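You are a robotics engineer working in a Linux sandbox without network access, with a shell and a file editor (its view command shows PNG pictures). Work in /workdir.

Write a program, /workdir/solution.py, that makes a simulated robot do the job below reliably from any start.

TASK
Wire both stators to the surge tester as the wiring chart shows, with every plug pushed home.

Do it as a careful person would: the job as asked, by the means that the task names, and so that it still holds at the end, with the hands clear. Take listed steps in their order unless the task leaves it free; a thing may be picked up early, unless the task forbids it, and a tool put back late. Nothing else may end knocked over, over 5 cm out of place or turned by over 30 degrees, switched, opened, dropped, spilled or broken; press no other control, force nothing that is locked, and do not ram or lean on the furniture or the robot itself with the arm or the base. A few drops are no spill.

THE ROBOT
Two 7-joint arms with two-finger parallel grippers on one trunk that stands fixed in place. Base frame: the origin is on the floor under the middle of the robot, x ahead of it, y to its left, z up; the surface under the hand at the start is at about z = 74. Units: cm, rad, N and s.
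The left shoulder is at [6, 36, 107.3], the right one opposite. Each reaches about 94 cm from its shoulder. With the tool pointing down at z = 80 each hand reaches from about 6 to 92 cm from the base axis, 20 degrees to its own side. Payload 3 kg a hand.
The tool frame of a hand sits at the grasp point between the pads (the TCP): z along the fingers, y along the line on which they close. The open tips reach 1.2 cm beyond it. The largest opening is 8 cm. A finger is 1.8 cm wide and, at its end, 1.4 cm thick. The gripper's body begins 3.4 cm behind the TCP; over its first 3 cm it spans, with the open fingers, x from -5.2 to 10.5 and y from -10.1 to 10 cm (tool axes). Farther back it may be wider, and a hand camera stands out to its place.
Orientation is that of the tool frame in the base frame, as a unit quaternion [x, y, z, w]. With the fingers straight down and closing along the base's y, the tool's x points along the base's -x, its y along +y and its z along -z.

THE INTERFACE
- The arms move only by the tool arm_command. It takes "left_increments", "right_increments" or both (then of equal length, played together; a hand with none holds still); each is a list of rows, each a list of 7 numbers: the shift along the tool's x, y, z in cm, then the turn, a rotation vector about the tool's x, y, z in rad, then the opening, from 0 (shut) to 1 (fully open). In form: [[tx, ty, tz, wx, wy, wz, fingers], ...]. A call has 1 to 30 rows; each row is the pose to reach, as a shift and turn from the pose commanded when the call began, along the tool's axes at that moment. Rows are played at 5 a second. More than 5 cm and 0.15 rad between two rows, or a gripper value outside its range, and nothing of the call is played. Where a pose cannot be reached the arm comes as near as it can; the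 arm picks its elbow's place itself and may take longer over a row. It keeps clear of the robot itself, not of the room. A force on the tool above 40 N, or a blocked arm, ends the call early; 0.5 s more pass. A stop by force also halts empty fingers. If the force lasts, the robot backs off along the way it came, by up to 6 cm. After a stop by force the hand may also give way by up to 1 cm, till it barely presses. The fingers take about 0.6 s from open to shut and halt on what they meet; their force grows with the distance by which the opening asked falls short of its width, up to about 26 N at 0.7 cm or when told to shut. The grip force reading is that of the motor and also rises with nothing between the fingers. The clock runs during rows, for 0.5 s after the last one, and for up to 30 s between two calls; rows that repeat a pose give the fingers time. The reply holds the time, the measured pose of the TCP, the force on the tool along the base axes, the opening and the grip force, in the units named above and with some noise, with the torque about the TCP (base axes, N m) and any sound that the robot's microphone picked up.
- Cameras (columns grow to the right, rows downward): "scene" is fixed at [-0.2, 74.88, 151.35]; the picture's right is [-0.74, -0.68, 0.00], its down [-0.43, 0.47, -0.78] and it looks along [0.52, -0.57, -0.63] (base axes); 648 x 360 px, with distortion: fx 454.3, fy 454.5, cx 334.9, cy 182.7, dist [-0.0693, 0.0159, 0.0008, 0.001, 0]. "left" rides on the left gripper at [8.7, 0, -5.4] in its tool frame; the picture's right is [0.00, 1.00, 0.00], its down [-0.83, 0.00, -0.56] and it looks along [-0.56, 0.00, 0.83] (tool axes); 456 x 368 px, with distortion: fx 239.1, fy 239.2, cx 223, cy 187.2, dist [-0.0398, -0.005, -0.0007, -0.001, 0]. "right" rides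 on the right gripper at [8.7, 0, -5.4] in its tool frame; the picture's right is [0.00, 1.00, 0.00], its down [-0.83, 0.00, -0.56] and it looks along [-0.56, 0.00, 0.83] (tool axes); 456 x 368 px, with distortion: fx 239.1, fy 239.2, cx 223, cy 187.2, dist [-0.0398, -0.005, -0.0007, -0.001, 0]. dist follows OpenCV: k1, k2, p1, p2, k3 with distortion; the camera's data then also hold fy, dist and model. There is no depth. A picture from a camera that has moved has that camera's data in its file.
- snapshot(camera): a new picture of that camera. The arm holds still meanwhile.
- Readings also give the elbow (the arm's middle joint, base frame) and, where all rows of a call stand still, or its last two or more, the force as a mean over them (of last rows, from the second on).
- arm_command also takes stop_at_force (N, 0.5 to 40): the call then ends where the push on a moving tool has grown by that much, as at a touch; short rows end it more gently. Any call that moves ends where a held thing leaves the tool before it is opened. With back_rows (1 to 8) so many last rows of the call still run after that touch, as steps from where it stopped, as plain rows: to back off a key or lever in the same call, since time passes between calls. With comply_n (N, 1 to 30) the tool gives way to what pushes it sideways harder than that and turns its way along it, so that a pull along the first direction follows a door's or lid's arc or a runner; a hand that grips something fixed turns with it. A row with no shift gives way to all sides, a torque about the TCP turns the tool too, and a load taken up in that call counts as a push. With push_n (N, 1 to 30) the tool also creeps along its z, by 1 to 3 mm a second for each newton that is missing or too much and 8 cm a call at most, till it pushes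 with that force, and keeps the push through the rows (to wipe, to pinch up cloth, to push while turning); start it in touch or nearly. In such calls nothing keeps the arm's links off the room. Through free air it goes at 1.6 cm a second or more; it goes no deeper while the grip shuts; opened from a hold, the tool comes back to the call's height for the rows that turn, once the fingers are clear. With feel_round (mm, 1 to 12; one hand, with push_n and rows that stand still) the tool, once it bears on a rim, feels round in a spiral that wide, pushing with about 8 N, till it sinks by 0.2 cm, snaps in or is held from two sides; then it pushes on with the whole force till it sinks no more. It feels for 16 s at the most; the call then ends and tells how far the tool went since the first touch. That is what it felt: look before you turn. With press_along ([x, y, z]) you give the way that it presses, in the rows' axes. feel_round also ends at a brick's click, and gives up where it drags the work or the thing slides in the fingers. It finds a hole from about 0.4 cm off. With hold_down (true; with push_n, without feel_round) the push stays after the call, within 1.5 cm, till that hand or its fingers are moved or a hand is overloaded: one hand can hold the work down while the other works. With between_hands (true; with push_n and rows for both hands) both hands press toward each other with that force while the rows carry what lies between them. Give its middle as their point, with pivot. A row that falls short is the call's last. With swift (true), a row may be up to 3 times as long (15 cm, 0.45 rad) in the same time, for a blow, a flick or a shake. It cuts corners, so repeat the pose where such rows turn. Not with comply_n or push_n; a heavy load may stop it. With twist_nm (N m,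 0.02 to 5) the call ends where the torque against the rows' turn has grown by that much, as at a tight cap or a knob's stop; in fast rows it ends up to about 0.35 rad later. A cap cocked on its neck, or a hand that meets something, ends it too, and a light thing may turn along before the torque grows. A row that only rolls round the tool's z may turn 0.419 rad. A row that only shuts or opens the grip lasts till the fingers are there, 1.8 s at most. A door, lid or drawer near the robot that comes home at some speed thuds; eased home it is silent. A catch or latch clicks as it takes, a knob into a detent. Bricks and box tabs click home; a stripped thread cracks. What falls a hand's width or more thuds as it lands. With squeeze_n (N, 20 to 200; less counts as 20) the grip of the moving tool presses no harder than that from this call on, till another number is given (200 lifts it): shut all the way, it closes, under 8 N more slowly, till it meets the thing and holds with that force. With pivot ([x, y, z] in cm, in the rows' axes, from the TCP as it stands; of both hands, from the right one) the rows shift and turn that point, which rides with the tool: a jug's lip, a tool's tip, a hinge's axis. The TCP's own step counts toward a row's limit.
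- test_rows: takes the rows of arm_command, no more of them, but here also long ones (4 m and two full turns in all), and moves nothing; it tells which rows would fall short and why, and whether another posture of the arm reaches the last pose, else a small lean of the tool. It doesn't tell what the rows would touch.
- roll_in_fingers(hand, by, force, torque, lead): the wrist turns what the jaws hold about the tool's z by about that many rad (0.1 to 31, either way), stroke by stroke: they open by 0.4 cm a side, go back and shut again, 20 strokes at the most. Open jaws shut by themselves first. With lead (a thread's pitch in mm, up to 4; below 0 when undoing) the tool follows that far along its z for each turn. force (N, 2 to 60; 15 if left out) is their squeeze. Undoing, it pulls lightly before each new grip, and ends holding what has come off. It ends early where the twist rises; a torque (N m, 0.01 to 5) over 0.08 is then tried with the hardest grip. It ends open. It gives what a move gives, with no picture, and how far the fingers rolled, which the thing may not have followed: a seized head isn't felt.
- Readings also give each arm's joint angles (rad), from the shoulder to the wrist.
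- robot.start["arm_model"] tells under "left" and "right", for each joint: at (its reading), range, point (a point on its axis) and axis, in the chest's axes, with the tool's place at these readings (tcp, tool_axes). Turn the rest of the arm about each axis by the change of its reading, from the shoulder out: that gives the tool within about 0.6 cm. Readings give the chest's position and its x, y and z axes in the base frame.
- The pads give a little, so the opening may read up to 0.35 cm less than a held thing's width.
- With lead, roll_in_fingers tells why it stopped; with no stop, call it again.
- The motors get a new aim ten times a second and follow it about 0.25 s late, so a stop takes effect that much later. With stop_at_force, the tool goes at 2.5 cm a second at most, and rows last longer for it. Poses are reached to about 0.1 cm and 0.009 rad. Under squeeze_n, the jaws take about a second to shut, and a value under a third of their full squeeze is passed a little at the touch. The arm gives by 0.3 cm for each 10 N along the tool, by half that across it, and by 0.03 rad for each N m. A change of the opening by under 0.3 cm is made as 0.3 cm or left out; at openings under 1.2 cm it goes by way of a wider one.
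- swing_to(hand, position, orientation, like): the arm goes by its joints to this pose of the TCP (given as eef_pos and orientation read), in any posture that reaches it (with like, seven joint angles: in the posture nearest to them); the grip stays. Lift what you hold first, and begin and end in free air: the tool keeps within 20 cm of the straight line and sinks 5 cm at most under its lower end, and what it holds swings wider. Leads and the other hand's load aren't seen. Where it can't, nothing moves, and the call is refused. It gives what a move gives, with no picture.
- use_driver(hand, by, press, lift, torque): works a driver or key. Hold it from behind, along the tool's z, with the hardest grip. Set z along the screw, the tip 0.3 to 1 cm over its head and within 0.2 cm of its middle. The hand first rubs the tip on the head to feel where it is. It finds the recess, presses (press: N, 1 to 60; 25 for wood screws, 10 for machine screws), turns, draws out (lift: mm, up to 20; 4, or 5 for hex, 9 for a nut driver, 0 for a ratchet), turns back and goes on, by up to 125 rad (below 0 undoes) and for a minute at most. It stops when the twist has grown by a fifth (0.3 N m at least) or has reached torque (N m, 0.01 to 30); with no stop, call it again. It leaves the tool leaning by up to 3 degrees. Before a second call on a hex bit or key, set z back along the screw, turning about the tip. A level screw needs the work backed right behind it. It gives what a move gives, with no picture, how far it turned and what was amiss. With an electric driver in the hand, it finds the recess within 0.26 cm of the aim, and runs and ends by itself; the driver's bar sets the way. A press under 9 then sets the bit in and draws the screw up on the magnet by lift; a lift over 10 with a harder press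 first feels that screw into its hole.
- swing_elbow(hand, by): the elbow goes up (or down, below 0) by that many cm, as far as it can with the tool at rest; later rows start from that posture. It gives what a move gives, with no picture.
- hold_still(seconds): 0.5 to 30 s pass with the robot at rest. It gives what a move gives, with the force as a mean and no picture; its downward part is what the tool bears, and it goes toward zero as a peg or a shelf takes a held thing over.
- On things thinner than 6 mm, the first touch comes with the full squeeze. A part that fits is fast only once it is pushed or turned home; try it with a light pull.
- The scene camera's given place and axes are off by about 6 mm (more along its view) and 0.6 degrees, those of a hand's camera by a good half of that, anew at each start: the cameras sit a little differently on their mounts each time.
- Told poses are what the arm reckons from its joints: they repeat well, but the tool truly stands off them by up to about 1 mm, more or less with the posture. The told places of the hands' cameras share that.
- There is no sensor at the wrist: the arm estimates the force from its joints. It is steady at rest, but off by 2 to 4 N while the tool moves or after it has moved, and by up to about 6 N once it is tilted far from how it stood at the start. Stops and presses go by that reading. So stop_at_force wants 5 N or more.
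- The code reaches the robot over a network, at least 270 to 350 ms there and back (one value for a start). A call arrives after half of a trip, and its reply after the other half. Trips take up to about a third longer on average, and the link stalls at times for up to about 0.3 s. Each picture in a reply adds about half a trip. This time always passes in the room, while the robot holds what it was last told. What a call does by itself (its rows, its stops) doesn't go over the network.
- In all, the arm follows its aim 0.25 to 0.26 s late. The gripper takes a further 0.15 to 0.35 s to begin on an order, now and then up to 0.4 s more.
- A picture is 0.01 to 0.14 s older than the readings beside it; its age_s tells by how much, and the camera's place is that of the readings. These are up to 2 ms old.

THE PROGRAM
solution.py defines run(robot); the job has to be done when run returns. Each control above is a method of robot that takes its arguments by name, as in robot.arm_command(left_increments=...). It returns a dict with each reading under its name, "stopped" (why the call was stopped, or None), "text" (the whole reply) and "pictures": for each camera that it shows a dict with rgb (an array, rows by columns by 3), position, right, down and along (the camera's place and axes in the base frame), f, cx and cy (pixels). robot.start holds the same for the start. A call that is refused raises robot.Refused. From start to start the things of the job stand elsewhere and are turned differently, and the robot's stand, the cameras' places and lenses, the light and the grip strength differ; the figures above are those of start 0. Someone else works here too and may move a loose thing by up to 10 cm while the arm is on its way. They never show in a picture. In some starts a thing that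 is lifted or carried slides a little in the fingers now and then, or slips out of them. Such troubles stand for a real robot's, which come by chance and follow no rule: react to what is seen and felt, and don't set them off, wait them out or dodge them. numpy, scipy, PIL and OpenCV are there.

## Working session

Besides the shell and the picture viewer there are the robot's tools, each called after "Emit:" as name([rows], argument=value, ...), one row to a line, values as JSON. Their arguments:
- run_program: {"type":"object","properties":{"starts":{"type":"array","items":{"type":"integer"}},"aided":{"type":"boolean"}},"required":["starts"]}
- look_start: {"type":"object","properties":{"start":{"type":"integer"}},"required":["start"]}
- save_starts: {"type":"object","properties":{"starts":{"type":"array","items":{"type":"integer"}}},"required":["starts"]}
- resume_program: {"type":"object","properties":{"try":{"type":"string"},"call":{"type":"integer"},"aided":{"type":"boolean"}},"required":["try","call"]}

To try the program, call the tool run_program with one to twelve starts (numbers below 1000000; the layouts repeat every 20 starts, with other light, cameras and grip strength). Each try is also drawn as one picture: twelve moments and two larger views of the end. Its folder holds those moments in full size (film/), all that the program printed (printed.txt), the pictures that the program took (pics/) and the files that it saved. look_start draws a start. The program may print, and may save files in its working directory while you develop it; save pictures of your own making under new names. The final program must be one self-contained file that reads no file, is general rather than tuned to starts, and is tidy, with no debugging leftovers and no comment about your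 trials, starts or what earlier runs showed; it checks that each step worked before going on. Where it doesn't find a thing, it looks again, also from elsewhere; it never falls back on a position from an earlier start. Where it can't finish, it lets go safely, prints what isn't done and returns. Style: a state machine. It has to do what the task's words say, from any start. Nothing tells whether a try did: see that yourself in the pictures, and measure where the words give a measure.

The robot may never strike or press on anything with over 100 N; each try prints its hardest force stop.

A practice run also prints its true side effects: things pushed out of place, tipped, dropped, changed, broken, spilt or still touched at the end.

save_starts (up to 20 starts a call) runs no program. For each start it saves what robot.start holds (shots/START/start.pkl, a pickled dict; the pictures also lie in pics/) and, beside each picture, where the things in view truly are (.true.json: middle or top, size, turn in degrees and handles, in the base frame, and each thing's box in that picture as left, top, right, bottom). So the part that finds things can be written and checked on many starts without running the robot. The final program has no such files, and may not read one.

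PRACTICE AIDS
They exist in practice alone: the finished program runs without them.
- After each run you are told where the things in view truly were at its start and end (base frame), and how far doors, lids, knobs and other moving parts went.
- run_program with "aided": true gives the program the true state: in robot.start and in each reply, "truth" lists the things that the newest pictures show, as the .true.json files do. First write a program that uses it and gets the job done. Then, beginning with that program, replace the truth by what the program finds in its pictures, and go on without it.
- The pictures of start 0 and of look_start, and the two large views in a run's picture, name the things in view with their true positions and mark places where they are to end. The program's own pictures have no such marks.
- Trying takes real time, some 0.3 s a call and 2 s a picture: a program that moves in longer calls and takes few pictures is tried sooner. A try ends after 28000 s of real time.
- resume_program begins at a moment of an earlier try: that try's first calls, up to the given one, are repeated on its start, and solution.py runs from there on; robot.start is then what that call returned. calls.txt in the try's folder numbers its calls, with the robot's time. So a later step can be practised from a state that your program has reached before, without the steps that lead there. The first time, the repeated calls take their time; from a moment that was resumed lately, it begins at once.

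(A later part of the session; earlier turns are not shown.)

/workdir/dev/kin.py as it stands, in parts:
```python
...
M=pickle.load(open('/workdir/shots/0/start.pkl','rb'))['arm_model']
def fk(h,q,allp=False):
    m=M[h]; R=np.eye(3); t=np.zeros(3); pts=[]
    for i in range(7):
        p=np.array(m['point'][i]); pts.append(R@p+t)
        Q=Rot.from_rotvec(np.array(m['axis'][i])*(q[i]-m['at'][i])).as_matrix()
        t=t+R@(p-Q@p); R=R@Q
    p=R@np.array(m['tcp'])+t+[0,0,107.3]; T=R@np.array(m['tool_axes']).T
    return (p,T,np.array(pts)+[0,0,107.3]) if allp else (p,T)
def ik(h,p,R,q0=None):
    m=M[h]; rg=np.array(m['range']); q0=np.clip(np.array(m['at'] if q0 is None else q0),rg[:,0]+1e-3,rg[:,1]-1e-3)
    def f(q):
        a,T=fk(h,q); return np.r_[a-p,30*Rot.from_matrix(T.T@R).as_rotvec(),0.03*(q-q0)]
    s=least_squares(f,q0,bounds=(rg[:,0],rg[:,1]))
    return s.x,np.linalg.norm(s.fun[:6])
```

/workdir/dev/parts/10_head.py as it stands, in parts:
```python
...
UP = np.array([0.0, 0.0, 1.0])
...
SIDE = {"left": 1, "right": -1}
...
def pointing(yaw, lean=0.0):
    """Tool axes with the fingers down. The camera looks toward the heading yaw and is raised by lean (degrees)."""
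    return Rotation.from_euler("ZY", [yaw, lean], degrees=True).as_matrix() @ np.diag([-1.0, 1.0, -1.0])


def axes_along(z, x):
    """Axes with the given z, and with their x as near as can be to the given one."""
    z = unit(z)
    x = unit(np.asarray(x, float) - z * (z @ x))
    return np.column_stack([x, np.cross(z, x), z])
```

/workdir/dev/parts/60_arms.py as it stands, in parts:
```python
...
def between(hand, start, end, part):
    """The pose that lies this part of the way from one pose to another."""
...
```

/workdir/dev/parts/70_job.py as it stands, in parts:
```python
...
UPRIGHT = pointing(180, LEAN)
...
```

View /tmp/m.png

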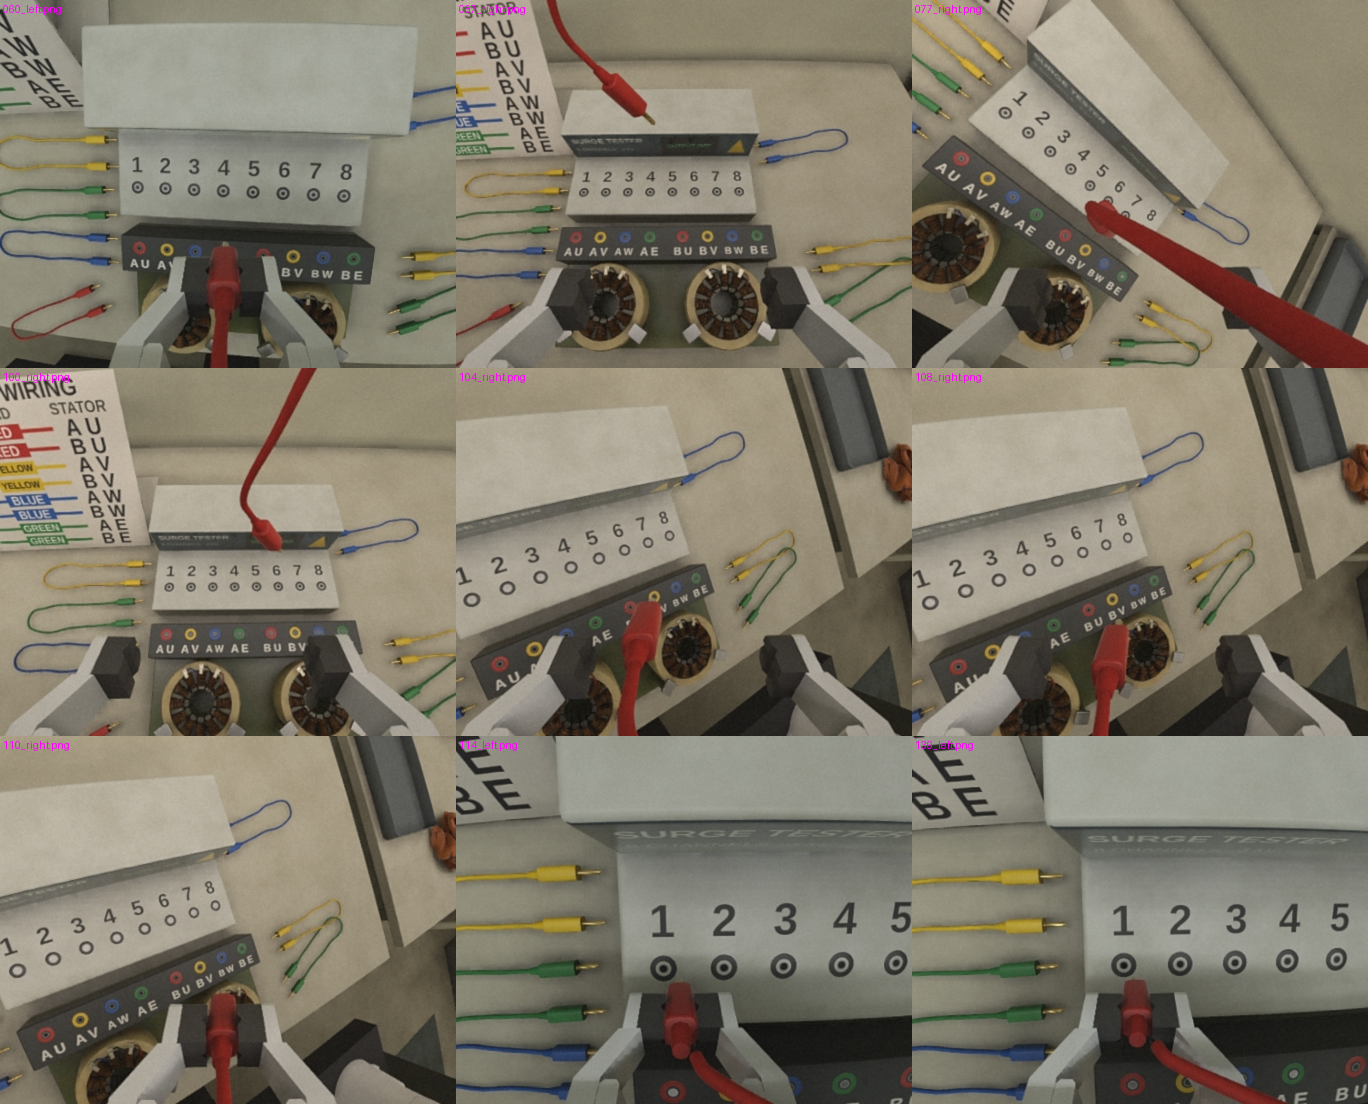

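View /workdir/runs/011_start3/film.png

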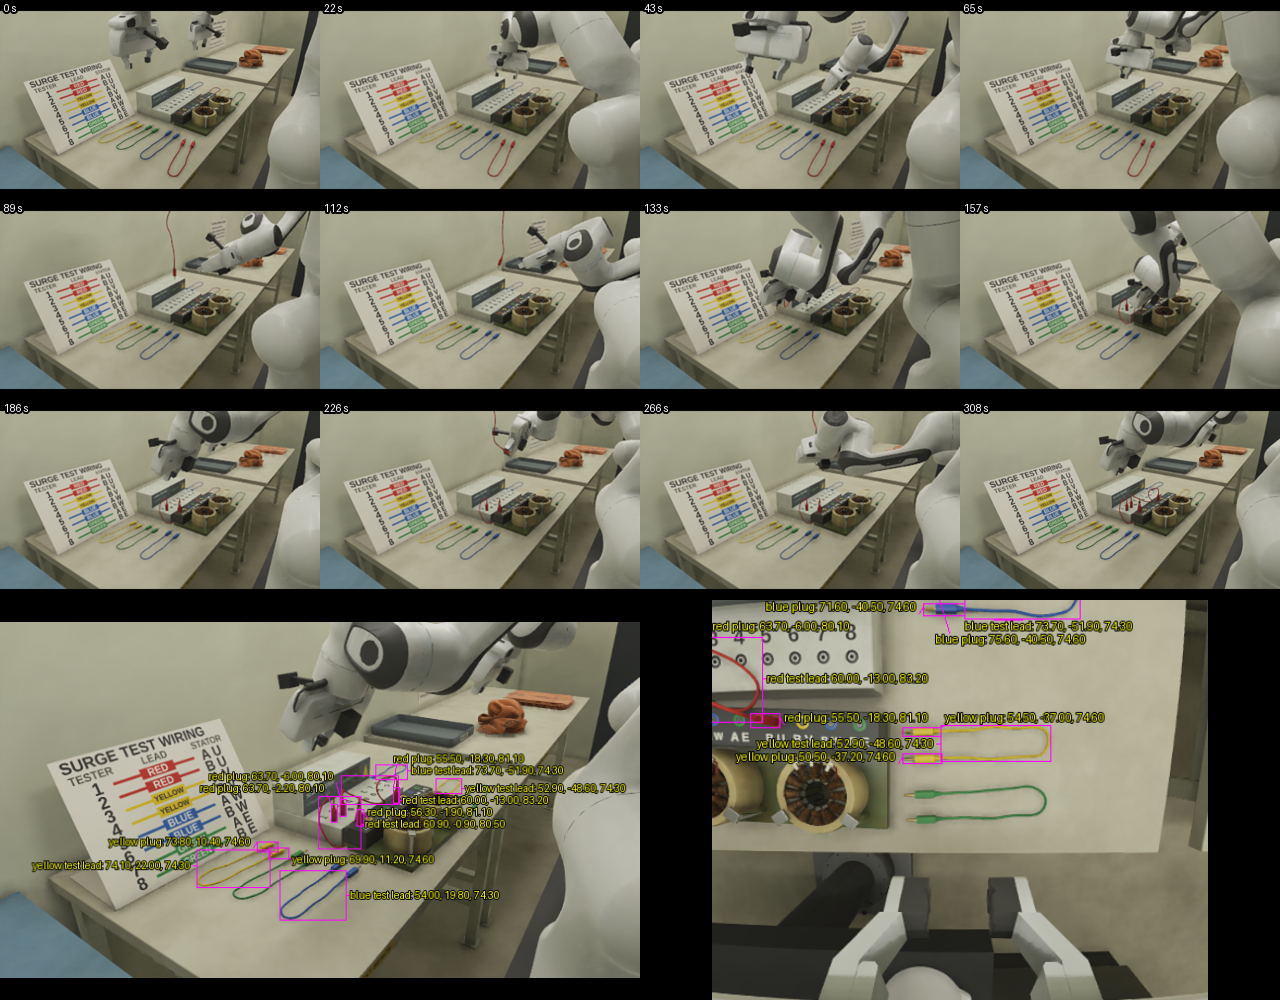

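View /workdir/runs/011_start5/film.png

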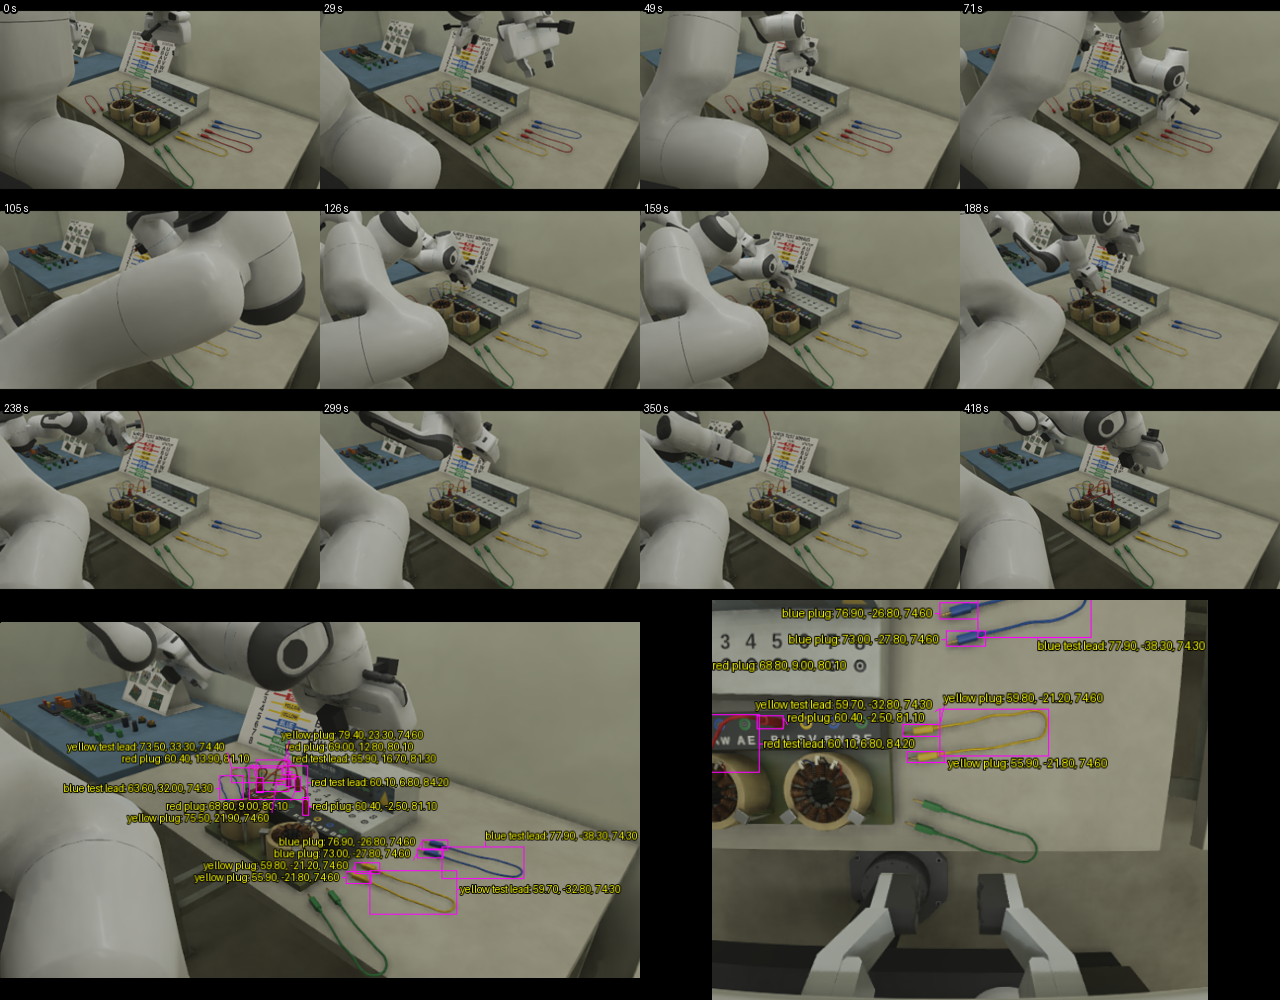

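```bash
cd /workdir; sed -n 26,400p runs/011_start3/log.txt | grep -v "pic c" | cut -c1-170 | grep -v "shift\|take_stock"; cat dev/kin.py
```

```text
38 74 STATE hang_up (0, 0, 'red')
40 83 STATE take_hanging (0, 0, 'red')
42 85    hanging [ 56.59   6.82 100.03] ax[-0.05  0.12 -0.99] s0.91 ('centre', array([56.56,  6.87, 99.64]), ([56.3, 6.7, 99.5], 7))
43 85    hanging [57.64 -3.18 99.86] ax[-0.01 -0.21 -0.98] s0.97 ('centre', array([57.64, -3.26, 99.47]), ([58.0, -3.3, 99.4], 11))
45 89    hanging [57.48  1.08 99.55] ax[-0.   -0.06 -1.  ] s0.82 ('centre', array([57.48,  1.05, 99.15]), ([57.5, 1.1, 99.1], 4))
46 89    hanging [57.63  1.3  99.36] ax[-0.02 -0.05 -1.  ] s0.98 ('centre', array([57.62,  1.28, 98.96]), ([57.5, 1.3, 99.1], 3))
48 93    hanging [57.59  1.6  99.57] ax[-0.   -0.06 -1.  ] s0.95 ('centre', array([57.59,  1.58, 99.17]), ([57.5, 1.6, 99.0], 3))
49 96    grip right 0 -> 1.15 28.4 [ 57.42   0.37 100.36] F [ 1.1 -0.3  1.8]
50 96    held right [-0.14 -0.01  0.92] ax[-0.37 -0.02  0.93] s0.82 w 1.15 ('centre', array([57.69,  0.36, 99.06]), 'tilt 3', ([57.7, 0.4, 99.1], 2))
50 96 STATE hand_over (0, 0, 'red')
52 106    grip left 4 -> 4.03 0.0 [ 54.09   2.99 108.57] F [-0.5 -0.3  1.8]
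53 108 STATE take_hanging (0, 0, 'red')
55 112    hanging [ 57.27  -2.5  102.77] ax[ 0.33  0.09 -0.94] s0.95 ('centre', array([ 57.4 ,  -2.46, 102.4 ]), ([57.0, -2.3, 102.9], 21))
56 112    hanging [ 56.84  -2.01 102.77] ax[ 0.31  0.11 -0.94] s0.95 ('centre', array([ 56.96,  -1.96, 102.39]), ([56.6, -1.8, 102.8], 21))
58 116    hanging [ 56.21  -1.3  102.71] ax[ 0.29  0.14 -0.95] s0.94 ('centre', array([ 56.33,  -1.24, 102.33]), ([56.0, -1.1, 102.8], 20))
59 116    hanging [ 56.55  -1.4  102.4 ] ax[ 0.25  0.17 -0.95] s0.94 ('centre', array([ 56.65,  -1.33, 102.02]), ([56.0, -1.1, 102.8], 20))
61 120    hanging [ 55.78  -1.28 102.41] ax[ 0.46  0.26 -0.85] s0.67 ('centre', array([ 55.97,  -1.17, 102.07]), ([56.0, -1.1, 102.7], 20))
63 122    hanging [ 55.84  -1.11 103.1 ] ax[ 0.32  0.13 -0.94] s0.79 ('centre', array([ 55.97,  -1.06, 102.72]), ([56.0, -1.1, 102.7], 20))
65 123    hanging [ 55.77  -1.31 102.43] ax[ 0.39  0.2  -0.9 ] s0.71 ('centre', array([ 55.92,  -1.23, 102.07]), ([56.0, -1.1, 102.7], 20))
67 126    grip left 0 -> 1.15 28.2 [ 54.65  -0.82 103.31] F [-0.9  0.2  0.2]
68 126    held left [0.47 0.04 0.51] ax[-0.42  0.01  0.91] s0.85 w 1.15 ('centre', array([ 55.34,  -0.36, 102.88]), 'tilt 19', ([55.3, -0.4, 102.8], 19))
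68 126 STATE bring_down (0, 0, 'red')
69 130 STATE plug_in (0, 0, 'red')
71 133    held right [-0.29 -0.01  1.04] ax[-0.39 -0.01  0.92] s0.83 w 1.15 ('centre', array([63.74, -2.3 , 83.14]), 'tilt 1', ([63.8, -2.3, 83.3], 2))
71 133    socket ('tester', 0) [-0.03  0.    0.  ]
83 146    heard snap
85 149    grip right 2.4 -> 2.45 0.0 [63.45 -2.25 81.39] F [1.4 0.6 2.1]
86 153 STATE plug_in (0, 0, 'red')
88 156    held left [0.64 0.01 0.56] ax[-0.41  0.    0.91] s0.80 w 1.15 ('centre', array([56.41, -1.97, 84.15]), 'tilt 1', ([56.3, -2.0, 84.0], 1))
88 156    socket ('fixture', 0) [-0.03  0.04  0.  ]
101 170    held left [0.67 0.02 0.51] ax[-0.36  0.01  0.93] s0.80 w 1.15 ('centre', array([56.3 , -1.94, 84.15]), 'tilt 3', ([56.2, -2.0, 84.0], 3))
101 170    socket ('fixture', 0) [-0.05  0.04  0.  ]
109 180    heard snap
111 182    grip left 2.4 -> 2.45 0.1 [55.7  -1.85 81.86] F [-1.3 -0.4 -0.5]
112 186 STATE choose_lead None
115 190 STATE pick_up (1, 4, 'red') right back 0.3 cost 0.2 [ 61.8  -37.81  75.51] z [-0.    0.21 -0.98]
120 199    grip right 0 -> 1.12 27.8 [ 61.86 -37.95  75.48] F [ 1.9 -0.4  2.4]
120 199 STATE hang_up (1, 4, 'red')
122 208 STATE take_hanging (1, 4, 'red')
124 210    hanging [57.69 -4.14 99.97] ax[-0.04  0.01 -1.  ] s0.96 ('centre', array([57.68, -4.14, 99.57]), ([57.6, -4.0, 99.8], 1))
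125 210    hanging [57.7  -3.9  99.91] ax[-0.05  0.02 -1.  ] s0.95 ('centre', array([57.68, -3.89, 99.51]), ([57.5, -3.7, 99.8], 1))
127 214    hanging [ 57.76  -3.84 100.31] ax[-0.03  0.04 -1.  ] s0.80 ('centre', array([57.75, -3.82, 99.91]), ([57.7, -3.8, 99.9], 3))
128 217    grip left 0 -> 1.15 28.5 [ 57.51  -2.9  100.92] F [-0.7  0.6 -0.3]
129 217    held left [0.22 0.03 0.69] ax[-0.42  0.    0.91] s0.80 w 1.15 ('centre', array([57.97, -2.99, 99.98]), 'tilt 2', ([57.9, -3.0, 99.9], 1))
129 217 STATE hand_over (1, 4, 'red')
131 227    grip right 4 -> 4.03 0.1 [ 54.09  -2.95 108.6 ] F [1.2 0.1 3.6]
132 229 STATE take_hanging (1, 4, 'red')
134 233    hanging [ 55.54   0.33 103.92] ax[ 0.28 -0.3  -0.91] s0.78 ('centre', array([ 55.65,   0.21, 103.56]), ([55.4, 0.3, 103.7], 25))
135 233    hanging [ 55.53   0.34 103.92] ax[ 0.29 -0.29 -0.91] s0.79 ('centre', array([ 55.64,   0.22, 103.56]), ([55.4, 0.3, 103.7], 25))
137 237    hanging None None
138 240    grip right 0 -> 0.0 20.0 [ 55.48  -0.35 105.19] F [ 0.9 -1.   2.6]
138 240    FAILURE the hanging plug could not be gripped
139 241    grip right 7 -> 6.96 0.1 [ 55.47  -0.35 105.19] F [ 0.8 -0.9  2.5]
140 243 STATE take_hanging (1, 4, 'red')
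142 246    hanging [ 56.07   1.21 103.45] ax[ 0.18 -0.35 -0.92] s0.78 ('centre', array([ 56.14,   1.07, 103.08]), ([55.6, 1.0, 103.5], 24))
143 246    hanging [ 55.72   1.08 103.78] ax[ 0.2  -0.34 -0.92] s0.76 ('centre', array([ 55.8 ,   0.95, 103.41]), ([55.5, 0.9, 103.5], 24))
145 250    hanging None None
146 253    grip right 0 -> 0.0 21.6 [ 55.95   0.53 105.03] F [ 0.3 -0.6  2.5]
146 253    FAILURE the hanging plug could not be gripped
147 254    grip right 7 -> 7.03 0.1 [ 55.95   0.53 105.04] F [ 0.3 -0.5  2.5]
148 257 STATE take_hanging (1, 4, 'red')
150 260    hanging [ 55.64   1.32 103.68] ax[ 0.29 -0.28 -0.92] s0.84 ('centre', array([ 55.75,   1.21, 103.31]), ([55.6, 1.2, 103.4], 25))
151 260    hanging [ 55.86   1.35 103.41] ax[ 0.25 -0.3  -0.92] s0.86 ('centre', array([ 55.96,   1.23, 103.04]), ([55.5, 1.2, 103.4], 25))
153 264    hanging [ 55.67   1.21 103.26] ax[ 0.43 -0.38 -0.82] s0.68 ('centre', array([ 55.84,   1.06, 102.93]), ([55.8, 1.2, 103.4], 25))
154 266    grip right 0 -> 1.19 27.9 [ 54.72   1.18 104.18] F [-0.2 -0.5  1.5]
155 266    held right [0.32 0.05 0.51] ax[-0.4   0.    0.91] s0.87 w 1.19 ('centre', array([ 55.21,   0.59, 103.72]), 'tilt 24', ([55.1, 0.7, 103.5], 25))
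155 266 STATE bring_down (1, 4, 'red')
156 270 STATE plug_in (1, 4, 'red')
158 273    held left [ 0.07 -0.    0.72] ax[-0.42  0.01  0.91] s0.78 w 1.15 ('centre', array([63.56, -5.96, 83.04]), 'tilt 0', ([63.6, -6.0, 83.0], 1))
158 273    socket ('tester', 1) [-0.08  0.03  0.  ]
168 284    heard snap
170 287    grip left 2.4 -> 2.34 0.2 [63.34 -6.05 81.1 ] F [-0.4  0.1 -0.5]
171 291 STATE plug_in (1, 4, 'red')
173 293    held right [ 0.34 -0.01  0.46] ax[-0.41  0.    0.91] s0.85 w 1.19 ('centre', array([ 55.49, -18.3 ,  84.37]), 'tilt 1', ([55.3, -18.2, 84.1], 0))
173 293    socket ('fixture', 4) [ 0.03 -0.04  0.  ]
180 302    heard snap
182 304    grip right 2.4 -> 2.38 0.1 [ 55.1  -18.37  82.13] F [-0.6  0.3  1.7]
183 308 STATE choose_lead None
183 308 GIVEUP practice stop
import numpy as np, pickle
from scipy.spatial.transform import Rotation as Rot
from scipy.optimize import least_squares
M=pickle.load(open('/workdir/shots/0/start.pkl','rb'))['arm_model']
def fk(h,q,allp=False):
    m=M[h]; R=np.eye(3); t=np.zeros(3); pts=[]
    for i in range(7):
        p=np.array(m['point'][i]); pts.append(R@p+t)
        Q=Rot.from_rotvec(np.array(m['axis'][i])*(q[i]-m['at'][i])).as_matrix()
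        t=t+R@(p-Q@p); R=R@Q
    p=R@np.array(m['tcp'])+t+[0,0,107.3]; T=R@np.array(m['tool_axes']).T
    return (p,T,np.array(pts)+[0,0,107.3]) if allp else (p,T)
def ik(h,p,R,q0=None):
    m=M[h]; rg=np.array(m['range']); q0=np.clip(np.array(m['at'] if q0 is None else q0),rg[:,0]+1e-3,rg[:,1]-1e-3)
    def f(q):
        a,T=fk(h,q); return np.r_[a-p,30*Rot.from_matrix(T.T@R).as_rotvec(),0.03*(q-q0)]
    s=least_squares(f,q0,bounds=(rg[:,0],rg[:,1]))
    return s.x,np.linalg.norm(s.fun[:6])
```

```bash
cd /workdir/dev; cat > /tmp/k1.py <<'E'
import sys; sys.path.insert(0,'/workdir/dev')
from lib import *
from kin import *
print(np.array(M['left']['range']).T, M['left']['at'])
def follow(h,poses,q=None,n=8):
    last=None
    for P in poses:
        for k in ([1] if last is None else np.linspace(0,1,n+1)[1:]):
            p=P if last is None else between(h,last,P,k)
            q,e=ik(h,p[0],p[1],q)
        rg=np.array(M[h]['range']); _,_,pts=fk(h,q,True)
        print('  ',P[0],'err %.2f'%e,q.round(2),'margin %.2f'%np.minimum(q-rg[:,0],rg[:,1]-q).min(),'elbow',pts[3].round(0))
        last=P
    return q
for h in ('left',):
  s=SIDE[h]
  for X,phi,dip in [(54,90,0),(54,60,0),(54,45,0),(54,30,0),(54,45,15),(62,30,0),(66,20,0),(66,0,0),(54,70,20)]:
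    print(h,X,phi,dip)
    z=np.array([np.cos(np.radians(phi)),-s*np.sin(np.radians(phi)),-np.tan(np.radians(dip))])
    poses=[(np.array([55,24*s,76.]),pointing(-90*s)),(np.array([55,26*s,122.]),pointing(-90*s,-40)),(np.array([58,2*s,139.]),pointing(-90*s,-80)),
      (np.array([58,12*s,125.]),pointing(-90*s,-80)),(np.array([56,12*s,115.]),axes_along([0,-s,-.3],[1,0,0])),(np.array([X,0,102.]),axes_along(z,UP)),(np.array([X-6,5*s,102.]),pointing(180,60)),(np.array([X,0,102.]),UPRIGHT)]
    follow(h,poses)
E
python3 /tmp/k1.py 2>&1 | awk 'NR<=3 || /^left/ || (NR-3)%9==7 || (NR-3)%9==6 || NR<13'
```

```text
[[-2.862 -1.728 -2.862  0.105 -2.862 -0.576 -3.648]
 [ 2.862  1.728  2.862  3.037  2.862  3.124  2.077]] [-0.24644, -0.23283, 0.03665, 2.30017, 0.01012, 1.0746, -0.21537]
left 54 90 0
   [55. 24. 76.] err 0.00 [-0.13  0.54  0.3   2.32 -0.47  0.34 -0.99] margin 0.72 elbow [ 29.  37. 130.]
   [ 55.  26. 122.] err 0.00 [-0.58 -0.25  0.46  2.02  0.8   1.5  -1.83] margin 1.02 elbow [  8.  33. 140.]
   [ 58.   2. 139.] err 0.00 [-0.36 -0.08  0.64  1.75  1.47  1.29 -1.64] margin 1.29 elbow [ 12.  33. 139.]
   [ 58.  12. 125.] err 0.00 [-0.45 -0.1   0.52  2.06  1.48  1.46 -1.96] margin 0.98 elbow [ 11.  34. 139.]
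   [ 56.  12. 115.] err 0.00 [ 1.35 -0.18 -1.16  2.22  1.28  1.16 -3.65] margin 0.00 elbow [ 13.  40. 139.]
   [ 54.   0. 102.] err 0.00 [-2.47 -0.29  2.79  2.25  1.9   1.45  0.62] margin 0.07 elbow [ 21.  28. 135.]
   [ 48.   5. 102.] err 0.00 [-2.01  0.14  2.75  2.53 -1.81  0.69 -0.89] margin 0.11 elbow [ 10.  35. 140.]
   [ 54.   0. 102.] err 0.00 [-2.07 -0.09  2.73  2.21 -0.49  0.54 -2.08] margin 0.13 elbow [ 14.  28. 138.]
left 54 60 0
   [ 54.   0. 102.] err 0.00 [-2.33 -0.13  2.84  2.43  2.53  1.09  0.36] margin 0.03 elbow [ 16.  29. 138.]
   [ 48.   5. 102.] err 33.03 [-2.15 -1.33  2.86  0.1  -0.61  1.79 -2.03] margin 0.00 elbow [ 26.  10. 107.]
left 54 45 0
   [ 54.   0. 102.] err 11.37 [ 2.38 -1.05 -1.93  2.37 -0.69 -0.58 -3.65] margin 0.00 elbow [ 32.  50. 121.]
   [ 48.   5. 102.] err 0.00 [ 2.41  0.87 -1.61  2.7   0.04 -0.18 -2.09] margin 0.33 elbow [ -6.  14. 128.]
left 54 30 0
   [ 54.   0. 102.] err 15.37 [ 2.86 -0.14 -2.17  2.48  0.2  -0.58 -3.37] margin 0.00 elbow [ 17.  32. 138.]
   [ 48.   5. 102.] err 0.00 [ 2.41  0.88 -1.63  2.7  -0.04 -0.18 -2.03] margin 0.33 elbow [ -6.  14. 128.]
left 54 45 15
   [ 54.   0. 102.] err 6.60 [ 2.51 -0.58 -1.9   2.48 -0.1  -0.58 -3.65] margin 0.00 elbow [ 26.  41. 132.]
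   [ 48.   5. 102.] err 0.00 [ 2.41  0.86 -1.58  2.7   0.16 -0.18 -2.19] margin 0.34 elbow [ -6.  14. 128.]
left 62 30 0
   [ 62.   0. 102.] err 13.63 [ 2.86 -0.56 -2.24  2.17  0.02 -0.58 -3.58] margin 0.00 elbow [ 28.  36. 131.]
   [ 56.   5. 102.] err 8.91 [ 2.86 -0.08 -2.07  2.52  1.02 -0.58 -3.65] margin 0.00 elbow [ 14.  31. 138.]
left 66 20 0
   [ 66.   0. 102.] err 14.81 [ 2.86 -0.6  -2.25  2.09  0.13 -0.58 -3.65] margin 0.00 elbow [ 29.  36. 130.]
   [ 60.   5. 102.] err 9.67 [ 2.86 -0.19 -2.14  2.44  0.89 -0.58 -3.65] margin 0.00 elbow [ 18.  32. 138.]
left 66 0 0
   [ 66.   0. 102.] err 20.46 [ 2.86 -0.35 -2.23  2.23  0.52 -0.58 -3.65] margin 0.00 elbow [ 23.  34. 135.]
   [ 60.   5. 102.] err 9.67 [ 2.86 -0.19 -2.14  2.44  0.89 -0.58 -3.65] margin 0.00 elbow [ 18.  32. 138.]
left 54 70 20
   [ 54.   0. 102.] err 0.00 [-2.28 -0.08  2.81  2.32  2.05  0.75  0.71] margin 0.05 elbow [ 15.  30. 138.]
   [ 48.   5. 102.] err 33.03 [-2.15 -1.33  2.86  0.1  -0.61  1.79 -2.03] margin 0.00 elbow [ 26.  10. 107.]
```

```bash
cd /workdir; grep -h "shift\|socket\|snap\|STOPPED" runs/011_start3/log.txt | cut -c1-150; echo; awk '/STATE plug_in/{f=1} f' runs/011_start5/log.txt | grep -h "shift\|socket\|snap\|STOPPED\|held\|FAIL" | cut -c1-170
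```

```text
71 133    socket ('tester', 0) [-0.03  0.    0.  ]
75 138    shift [-0.   -0.   -0.87] tip [-0.03  0.04 -0.43] F [2.1 0.3 3.1] ([63.7, -2.1, 81.7], 1)
76 139    shift [-0.   -0.   -0.48] tip [-0.03  0.02 -0.78] F [ 1.2 -0.3  6.7] ([63.7, -2.2, 81.3], 1)
77 140    shift [-0.   -0.   -0.35] tip [-0.04  0.02 -1.28] F [0.2 0.  5.5] ([63.7, -2.2, 80.8], 1)
78 142    shift [-0.  -0.  -0.5] tip [-0.03  0.02 -1.42] F [-1.  -1.8 11. ] ([63.7, -2.2, 80.7], 1)
79 142    shift [-0.   -0.   -0.15] tip [-0.03  0.02 -1.46] F [-1.9 -2.  12.5] ([63.7, -2.2, 80.6], 1)
80 144    shift [-0.   -0.   -0.15] tip [-0.05  0.01 -1.51] F [-2.7 -2.4 14.9] ([63.7, -2.2, 80.6], 1)
81 144    shift [-0.   -0.   -0.15] tip [-0.04  0.01 -1.54] F [-2.9 -2.8 16.5] ([63.7, -2.2, 80.6], 1)
82 146    shift [-0.   -0.   -0.15] tip [-0.04  0.02 -1.59] F [-3.4 -3.8 19.9] ([63.7, -2.2, 80.5], 1)
83 146    heard snap
83 146    shift [-0.   -0.   -0.15] tip [ 0.    0.06 -2.01] F [-1.2 -3.7 14. ] ([63.7, -2.2, 80.1], 2)
84 148    shift [0.   0.   0.57] tip [-0.01  0.05 -2.  ] F [3.5 0.3 2.4] ([63.7, -2.2, 80.1], 2)
88 156    socket ('fixture', 0) [-0.03  0.04  0.  ]
92 161    shift [-0.   -0.   -0.83] tip [ 0.08  0.03 -0.39] F [1.3 2.3 3.8] ([56.2, -1.9, 82.4], 2)
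93 162    shift [-0.   -0.   -0.44] tip [ 0.07  0.04 -0.72] F [1.9 1.  4.5] ([56.2, -1.9, 82.0], 2)
94 163    shift [-0.   -0.   -0.34] tip [ 0.07  0.02 -0.96] F [1.8 0.6 7. ] ([56.2, -1.9, 81.8], 2)
95 164    shift [-0.   -0.   -0.24] tip [ 0.07  0.   -0.98] F [-0.5  2.  11.9] ([56.2, -2.0, 81.8], 2)
96 165    shift [-0.   -0.   -0.15] tip [ 0.1  -0.01 -1.06] F [-1.   1.7 14.8] ([56.2, -2.0, 81.7], 2)
97 166    shift [-0.   -0.   -0.15] tip [ 0.1  -0.02 -1.09] F [-1.4  2.  15.7] ([56.2, -2.0, 81.7], 2)
98 167    shift [-0.   -0.   -0.15] tip [ 0.12 -0.01 -1.16] F [-1.9  2.4 17.7] ([56.2, -2.0, 81.6], 2)
99 168    shift [-0.   -0.   -0.15] tip [ 0.11 -0.01 -1.26] F [-1.7  2.5 19.6] ([56.2, -2.0, 81.5], 2)
100 170    shift [0.   0.   3.41] tip [ 0.01 -0.    1.26] F [-1.1  1.  -0.7] ([56.2, -2.0, 84.0], 3)
101 170    socket ('fixture', 0) [-0.05  0.04  0.  ]
103 173    shift [-0.   -0.   -0.91] tip [ 0.17  0.01 -0.37] F [-2.3  0.3  5.6] ([56.3, -1.9, 82.3], 0)
104 174    shift [-0.   -0.   -0.42] tip [ 0.17  0.   -0.8 ] F [-2.4 -1.2  2.9] ([56.3, -1.9, 81.9], 0)
105 176    shift [-0.   -0.   -0.43] tip [ 0.19  0.01 -0.99] F [-3.4  0.1  6.9] ([56.3, -1.9, 81.7], 0)
106 177    shift [-0.  -0.  -0.2] tip [ 0.19  0.01 -1.1 ] F [-4.   1.1 10.4] ([56.3, -1.9, 81.6], 0)
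107 178    shift [-0.   -0.   -0.15] tip [ 0.19 -0.   -1.14] F [-4.8  1.  11.9] ([56.3, -1.9, 81.5], 0)
108 179    shift [-0.   -0.   -0.15] tip [ 0.21 -0.02 -1.2 ] F [-4.8  1.5 14.1] ([56.3, -2.0, 81.5], 0)
109 180    heard snap
109 180    shift [-0.   -0.   -0.15] tip [ 0.2  -0.02 -1.6 ] F [-4.2  0.8  8.9] ([56.3, -2.0, 81.1], 0)
110 181    shift [0.   0.   0.39] tip [ 0.2  -0.01 -1.6 ] F [-2.8 -1.9 -0.7] ([56.3, -2.0, 81.1], 0)
158 273    socket ('tester', 1) [-0.08  0.03  0.  ]
162 278    shift [-0.   -0.   -0.91] tip [ 0.05  0.02 -0.46] F [-0.6  1.8  1.5] ([63.6, -6.0, 81.4], 0)
163 279    shift [-0.   -0.   -0.51] tip [ 0.04  0.03 -0.96] F [-2.6  3.3  2.1] ([63.7, -6.0, 80.9], 0)
164 280    shift [-0.  -0.  -0.5] tip [ 0.07  0.03 -1.16] F [-3.3  4.1  7.6] ([63.6, -6.0, 80.7], 0)
165 281    shift [-0.  -0.  -0.2] tip [ 0.06  0.01 -1.23] F [-4.1  4.8 10.3] ([63.6, -6.0, 80.6], 0)
166 282    shift [-0.   -0.   -0.15] tip [ 0.06  0.01 -1.27] F [-4.6  5.2 11.6] ([63.6, -6.0, 80.6], 0)
167 283    shift [-0.   -0.   -0.15] tip [ 0.05  0.02 -1.36] F [-5.2  6.  13.6] ([63.6, -6.0, 80.5], 0)
168 284    heard snap
168 284    shift [-0.   -0.   -0.15] tip [ 0.06  0.   -1.75] F [-3.4  4.8  8.1] ([63.7, -6.0, 80.1], 0)
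169 285    shift [0.   0.   0.41] tip [ 0.05  0.01 -1.75] F [-1.6  2.6  0.3] ([63.7, -6.0, 80.1], 0)
173 293    socket ('fixture', 4) [ 0.03 -0.04  0.  ]
175 296    shift [-0.   -0.   -0.75] tip [ 0.04 -0.01 -0.35] F [1.8 0.  4.7] ([55.4, -18.3, 82.4], 1)
176 297    shift [-0.  -0.  -0.4] tip [ 0.07 -0.01 -0.82] F [0.8 0.7 4.2] ([55.4, -18.3, 81.9], 1)
177 298    shift [-0.   -0.   -0.47] tip [ 0.05  0.01 -1.09] F [-0.4 -0.1  9.2] ([55.4, -18.3, 81.7], 1)
178 300    shift [-0.   -0.   -0.27] tip [ 0.05 -0.01 -1.17] F [-1.5 -0.6 12.6] ([55.4, -18.3, 81.6], 1)
179 300    shift [-0.   -0.   -0.15] tip [ 0.07  0.01 -1.22] F [-2.8 -0.4 15.8] ([55.4, -18.3, 81.5], 1)
180 302    heard snap
180 302    shift [-0.   -0.   -0.15] tip [ 0.05  0.03 -1.6 ] F [-0.8 -0.8 10.1] ([55.5, -18.3, 81.2], 1)
181 303    shift [0.   0.   0.34] tip [ 0.06  0.02 -1.62] F [0.2 0.6 2.5] ([55.5, -18.3, 81.1], 1)

62 126    held right [-0.13  0.02  1.16] ax[-0.39  0.01  0.92] s0.81 w 1.13 ('centre', array([69.13, 12.86, 83.35]), 'tilt 1', ([69.2, 12.8, 83.4], 2))
62 126    socket ('tester', 0) [-0.02  0.02  0.  ]
64 129    shift [-0.   -0.   -0.77] tip [-0.02 -0.01 -0.48] F [-1.2 -0.5 -2.2] ([69.1, 12.9, 81.7], 1)
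65 130    shift [-0.   -0.   -0.53] tip [-0.05  0.   -0.82] F [-1.3 -0.3  2.9] ([69.0, 12.8, 81.4], 1)
66 131    shift [-0.   -0.   -0.34] tip [-0.06 -0.03 -1.24] F [-2.5 -0.7  1.4] ([69.0, 12.8, 80.9], 1)
67 133    shift [-0.   -0.   -0.42] tip [-0.05 -0.05 -1.46] F [-3.3 -1.9  4.7] ([69.0, 12.8, 80.7], 1)
68 134    shift [-0.   -0.   -0.22] tip [-0.06 -0.03 -1.52] F [-4.3 -2.2  6.9] ([69.0, 12.8, 80.6], 1)
69 135    shift [-0.   -0.   -0.15] tip [-0.06 -0.02 -1.56] F [-4.5 -2.8  8.4] ([69.0, 12.8, 80.6], 1)
70 136    shift [-0.   -0.   -0.15] tip [-0.06 -0.02 -1.61] F [-5.2 -3.6 10.6] ([69.0, 12.8, 80.6], 1)
71 137    shift [-0.   -0.   -0.15] tip [-0.06 -0.02 -1.64] F [-5.6 -4.2 12.2] ([69.0, 12.8, 80.5], 1)
72 138    shift [-0.   -0.   -0.15] tip [-0.02 -0.04 -1.67] F [-6.5 -4.8 14.9] ([69.0, 12.8, 80.5], 1)
73 140    shift [0.   0.   3.91] tip [-0.08  0.02  1.35] F [-1.5  1.  -1.3] ([69.0, 12.9, 83.5], 1)
74 140    held right [-0.08 -0.02  1.12] ax[-0.39  0.01  0.92] s0.89 w 1.13 ('centre', array([68.97, 12.92, 83.43]), 'tilt 0', ([69.0, 12.9, 83.5], 1))
74 140    socket ('tester', 0) [-0.04  0.03  0.  ]
76 143    shift [-0.   -0.   -0.82] tip [ 0.24 -0.06 -0.22] F [-3.  -1.1  4.7] ([69.3, 12.8, 81.9], 1)
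77 144    shift [-0.   -0.   -0.27] tip [ 0.23 -0.06 -0.23] F [-3.  -2.7  8.5] ([69.3, 12.8, 81.9], 1)
78 146    shift [0.   0.   2.07] tip [ 0.19 -0.01  1.24] F [-1.1 -0.5 -1.8] ([69.2, 12.8, 83.4], 1)
79 146    held right [-0.05 -0.03  1.07] ax[-0.38  0.01  0.92] s0.82 w 1.13 ('centre', array([69.2 , 12.87, 83.31]), 'tilt 0', ([69.2, 12.8, 83.4], 1))
79 146    socket ('tester', 0) [-0.03  0.02  0.  ]
83 152    shift [-0.  -0.  -0.8] tip [-0.05 -0.02 -0.52] F [ 0.3 -0.3  0.5] ([69.0, 12.8, 81.5], 0)
84 153    shift [-0.   -0.   -0.57] tip [-0.02 -0.   -0.77] F [1.1 0.  4. ] ([69.0, 12.8, 81.3], 0)
85 154    shift [-0.   -0.   -0.25] tip [-0.05 -0.01 -1.18] F [1.2 0.  1.7] ([69.0, 12.8, 80.9], 0)
86 155    shift [-0.   -0.   -0.41] tip [-0.03 -0.02 -1.33] F [-0.1 -1.1  4.6] ([69.0, 12.8, 80.7], 1)
87 156    shift [-0.   -0.   -0.15] tip [-0.02 -0.02 -1.37] F [-0.6 -1.6  6.4] ([69.0, 12.8, 80.7], 1)
88 157    shift [-0.   -0.   -0.15] tip [-0.02 -0.   -1.42] F [-1.5 -2.3  8.4] ([69.0, 12.8, 80.6], 1)
89 159    shift [-0.   -0.   -0.15] tip [-0.02 -0.   -1.46] F [-1.9 -2.8 10.2] ([69.0, 12.8, 80.6], 1)
90 160    shift [-0.   -0.   -0.15] tip [-0.04 -0.01 -1.52] F [-2.1 -3.2 11.8] ([69.0, 12.8, 80.5], 1)
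91 161    heard snap
91 161    shift [-0.   -0.   -0.15] tip [-0.01  0.   -1.97] F [0.3 0.3 8.3] ([69.0, 12.8, 80.1], 0)
92 162    shift [0.   0.   0.51] tip [-0.02  0.   -1.97] F [ 3.7  2.  -0.7] ([69.0, 12.8, 80.1], 0)
96 171    held left [0.93 0.06 0.29] ax[-0.58 -0.01  0.81] s0.71 w 1.1 ('centre', array([61.14, 13.82, 86.03]), 'tilt 4', ([60.3, 13.9, 84.3], 1))
96 171    socket ('fixture', 0) [-0.04  0.01  0.  ]
98 174    STOPPED stopped in row 2 (left hand): the force on the tool passed its limit at 40 N (the readings are from after the stop); the commanded pose is now the mea
98 174    FAILURE stopped in row 2 (left hand): the force on the tool passed its limit at 40 N (the readings are from 
100 176    held left None w 1.15 None
100 176    socket ('fixture', 0) [-0.07 -0.02  0.  ]
104 181    shift [-0.   -0.   -0.97] tip [-0.26 -0.04  0.3 ] F [ 1.5  3.6 34.7] ([59.6, 13.9, 82.3], 18)
105 182    shift [-0.   -0.   -0.15] tip [-0.3  -0.05  0.27] F [ 1.4  4.8 37.4] ([59.5, 13.9, 82.3], 18)
106 184    shift [0.   0.   1.95] tip [-0.32  0.03  0.81] F [ 0.8  1.1 -2.4] ([59.6, 14.0, 82.9], 17)
107 184    held left [ 0.14 -0.01  0.58] ax[-0.28 -0.    0.96] s0.49 w 1.13 ('centre', array([59.71, 13.99, 83.02]), 'tilt 18', ([59.6, 14.0, 82.9], 17))
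107 184    socket ('fixture', 0) [-0.03  0.02  0.  ]
109 188    shift [-0.   -0.   -0.85] tip [ 0.24 -0.01 -0.35] F [-1.   1.1  1.3] ([60.4, 13.9, 82.4], 1)
110 189    shift [-0.  -0.  -0.4] tip [ 0.21 -0.   -0.76] F [0.6 0.3 4.3] ([60.4, 13.9, 82.0], 1)
111 190    shift [-0.   -0.   -0.41] tip [ 0.21 -0.03 -1.05] F [-1.1  0.9  5.5] ([60.4, 13.9, 81.7], 1)
112 191    shift [-0.   -0.   -0.29] tip [ 0.23 -0.02 -1.17] F [-0.6  1.8 10.1] ([60.4, 13.9, 81.6], 1)
113 192    shift [-0.   -0.   -0.15] tip [ 0.23 -0.02 -1.2 ] F [-0.6  2.1 12. ] ([60.4, 13.9, 81.6], 1)
114 193    shift [-0.   -0.   -0.15] tip [ 0.2  -0.01 -1.25] F [-1.   2.4 14.6] ([60.4, 13.9, 81.5], 1)
115 194    heard snap
115 194    shift [-0.   -0.   -0.15] tip [ 0.2  -0.02 -1.66] F [-1.3  3.1  9.5] ([60.4, 13.9, 81.1], 1)
116 196    shift [0.   0.   0.39] tip [ 0.2  -0.02 -1.69] F [ 0.6  1.2 -1.1] ([60.4, 13.9, 81.1], 1)
135 232    held right [-0.19 -0.01  1.05] ax[-0.44  0.01  0.9 ] s0.80 w 1.13 ('centre', array([58.68, -0.31, 99.53]), 'tilt 6', ([58.6, -0.3, 99.4], 6))
150 257    held left None w 1.08 None
150 257    FAILURE the hanging plug could not be gripped
166 278    held left [-1.64 -0.03  1.44] ax[-0.58 -0.02  0.81] s0.56 w 1.1 ('centre', array([ 53.6 ,   0.1 , 102.46]), 'tilt 12', ([53.5, 0.2, 102.4], 15))
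166 278    FAILURE the hanging plug could not be gripped
180 296    held left [ 0.18  0.05 -0.14] ax[-0.79 -0.    0.61] s0.56 w 1.15 ('centre', array([ 58.98,  -6.63, 105.15]), 'tilt 22', ([59.2, -7.1, 106.6], 24))
180 296    FAILURE the hanging plug could not be gripped
209 330    held left [ 1.06  0.05 -0.6 ] ax[-0.72 -0.03  0.69] s0.56 w 1.1 ('centre', array([ 58.66,  -7.42, 105.73]), 'tilt 20', ([58.7, -7.7, 106.5], 22))
209 330    FAILURE the hanging plug could not be gripped
223 344    FAILURE the hanging plug was not seen
245 372    held left [0.75 0.   0.25] ax[-0.55 -0.01  0.84] s0.85 w 1.13 ('centre', array([ 57.4 ,  -3.35, 104.12]), 'tilt 15', ([57.3, -3.3, 103.9], 15))
248 379    held left [ 0.61 -0.11  0.34] ax[-0.56 -0.01  0.83] s0.77 w 1.13 ('centre', array([68.75,  9.14, 83.09]), 'tilt 1', ([68.7, 9.1, 82.9], 1))
248 379    socket ('tester', 1) [-0.03  0.02  0.  ]
250 382    shift [-0.   -0.   -0.73] tip [ 0.02  0.09 -0.33] F [1.6 3.6 2.7] ([68.8, 9.0, 81.4], 1)
251 383    shift [-0.   -0.   -0.38] tip [ 0.02  0.09 -0.73] F [1.4 2.2 3.5] ([68.8, 9.0, 81.0], 1)
252 385    shift [-0.  -0.  -0.4] tip [ 0.01  0.11 -1.01] F [0.  3.6 7. ] ([68.8, 9.0, 80.7], 1)
253 386    shift [-0.   -0.   -0.28] tip [ 0.02  0.07 -1.12] F [-0.7  2.9 11.7] ([68.8, 9.0, 80.6], 1)
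254 387    shift [-0.   -0.   -0.15] tip [ 0.02  0.07 -1.15] F [-1.1  3.4 13.7] ([68.8, 9.0, 80.6], 1)
255 388    shift [-0.   -0.   -0.15] tip [ 0.04  0.08 -1.2 ] F [-1.1  4.  15.1] ([68.8, 9.0, 80.5], 1)
256 389    shift [-0.   -0.   -0.15] tip [ 0.04  0.07 -1.25] F [-1.7  4.3 17. ] ([68.8, 9.0, 80.5], 1)
257 390    heard snap
257 390    shift [-0.   -0.   -0.15] tip [ 0.04  0.1  -1.64] F [ 1.8  1.  10.3] ([68.8, 9.0, 80.1], 1)
258 391    shift [0.   0.   0.52] tip [ 0.03  0.1  -1.64] F [2.  0.2 2.3] ([68.8, 9.0, 80.1], 1)
262 399    held right [-0.21  0.05  1.18] ax[-0.41  0.01  0.91] s0.76 w 1.13 ('centre', array([60.38, -2.48, 84.24]), 'tilt 1', ([60.3, -2.5, 84.1], 1))
262 399    socket ('fixture', 4) [-0.01  0.    0.  ]
266 404    shift [-0.   -0.   -0.84] tip [ 0.07 -0.09 -0.47] F [-0.4 -1.   1. ] ([60.4, -2.5, 82.5], 1)
267 405    shift [-0.   -0.   -0.52] tip [ 0.06 -0.05 -0.75] F [-0.8 -2.3  5. ] ([60.4, -2.5, 82.3], 1)
268 406    shift [-0.   -0.   -0.29] tip [ 0.06 -0.06 -1.2 ] F [ 1.4 -2.   3.2] ([60.4, -2.5, 81.8], 1)
269 407    shift [-0.   -0.   -0.45] tip [ 0.07 -0.08 -1.36] F [ 0.9 -3.   9.1] ([60.4, -2.5, 81.6], 1)
270 408    shift [-0.   -0.   -0.16] tip [ 0.07 -0.08 -1.41] F [ 0.4 -3.3 11.3] ([60.4, -2.5, 81.6], 1)
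271 409    shift [-0.   -0.   -0.15] tip [ 0.08 -0.05 -1.46] F [-0.3 -4.  13.6] ([60.4, -2.5, 81.5], 1)
272 410    shift [-0.   -0.   -0.15] tip [ 0.08 -0.05 -1.51] F [-0.8 -4.1 15.2] ([60.4, -2.5, 81.5], 1)
273 412    heard snap
273 412    shift [-0.   -0.   -0.15] tip [ 0.08 -0.04 -1.9 ] F [-1.  -4.1  9.1] ([60.4, -2.5, 81.1], 1)
274 413    shift [0.   0.   0.46] tip [ 0.07 -0.04 -1.9 ] F [ 1.6 -2.4  0.6] ([60.4, -2.5, 81.1], 1)
```

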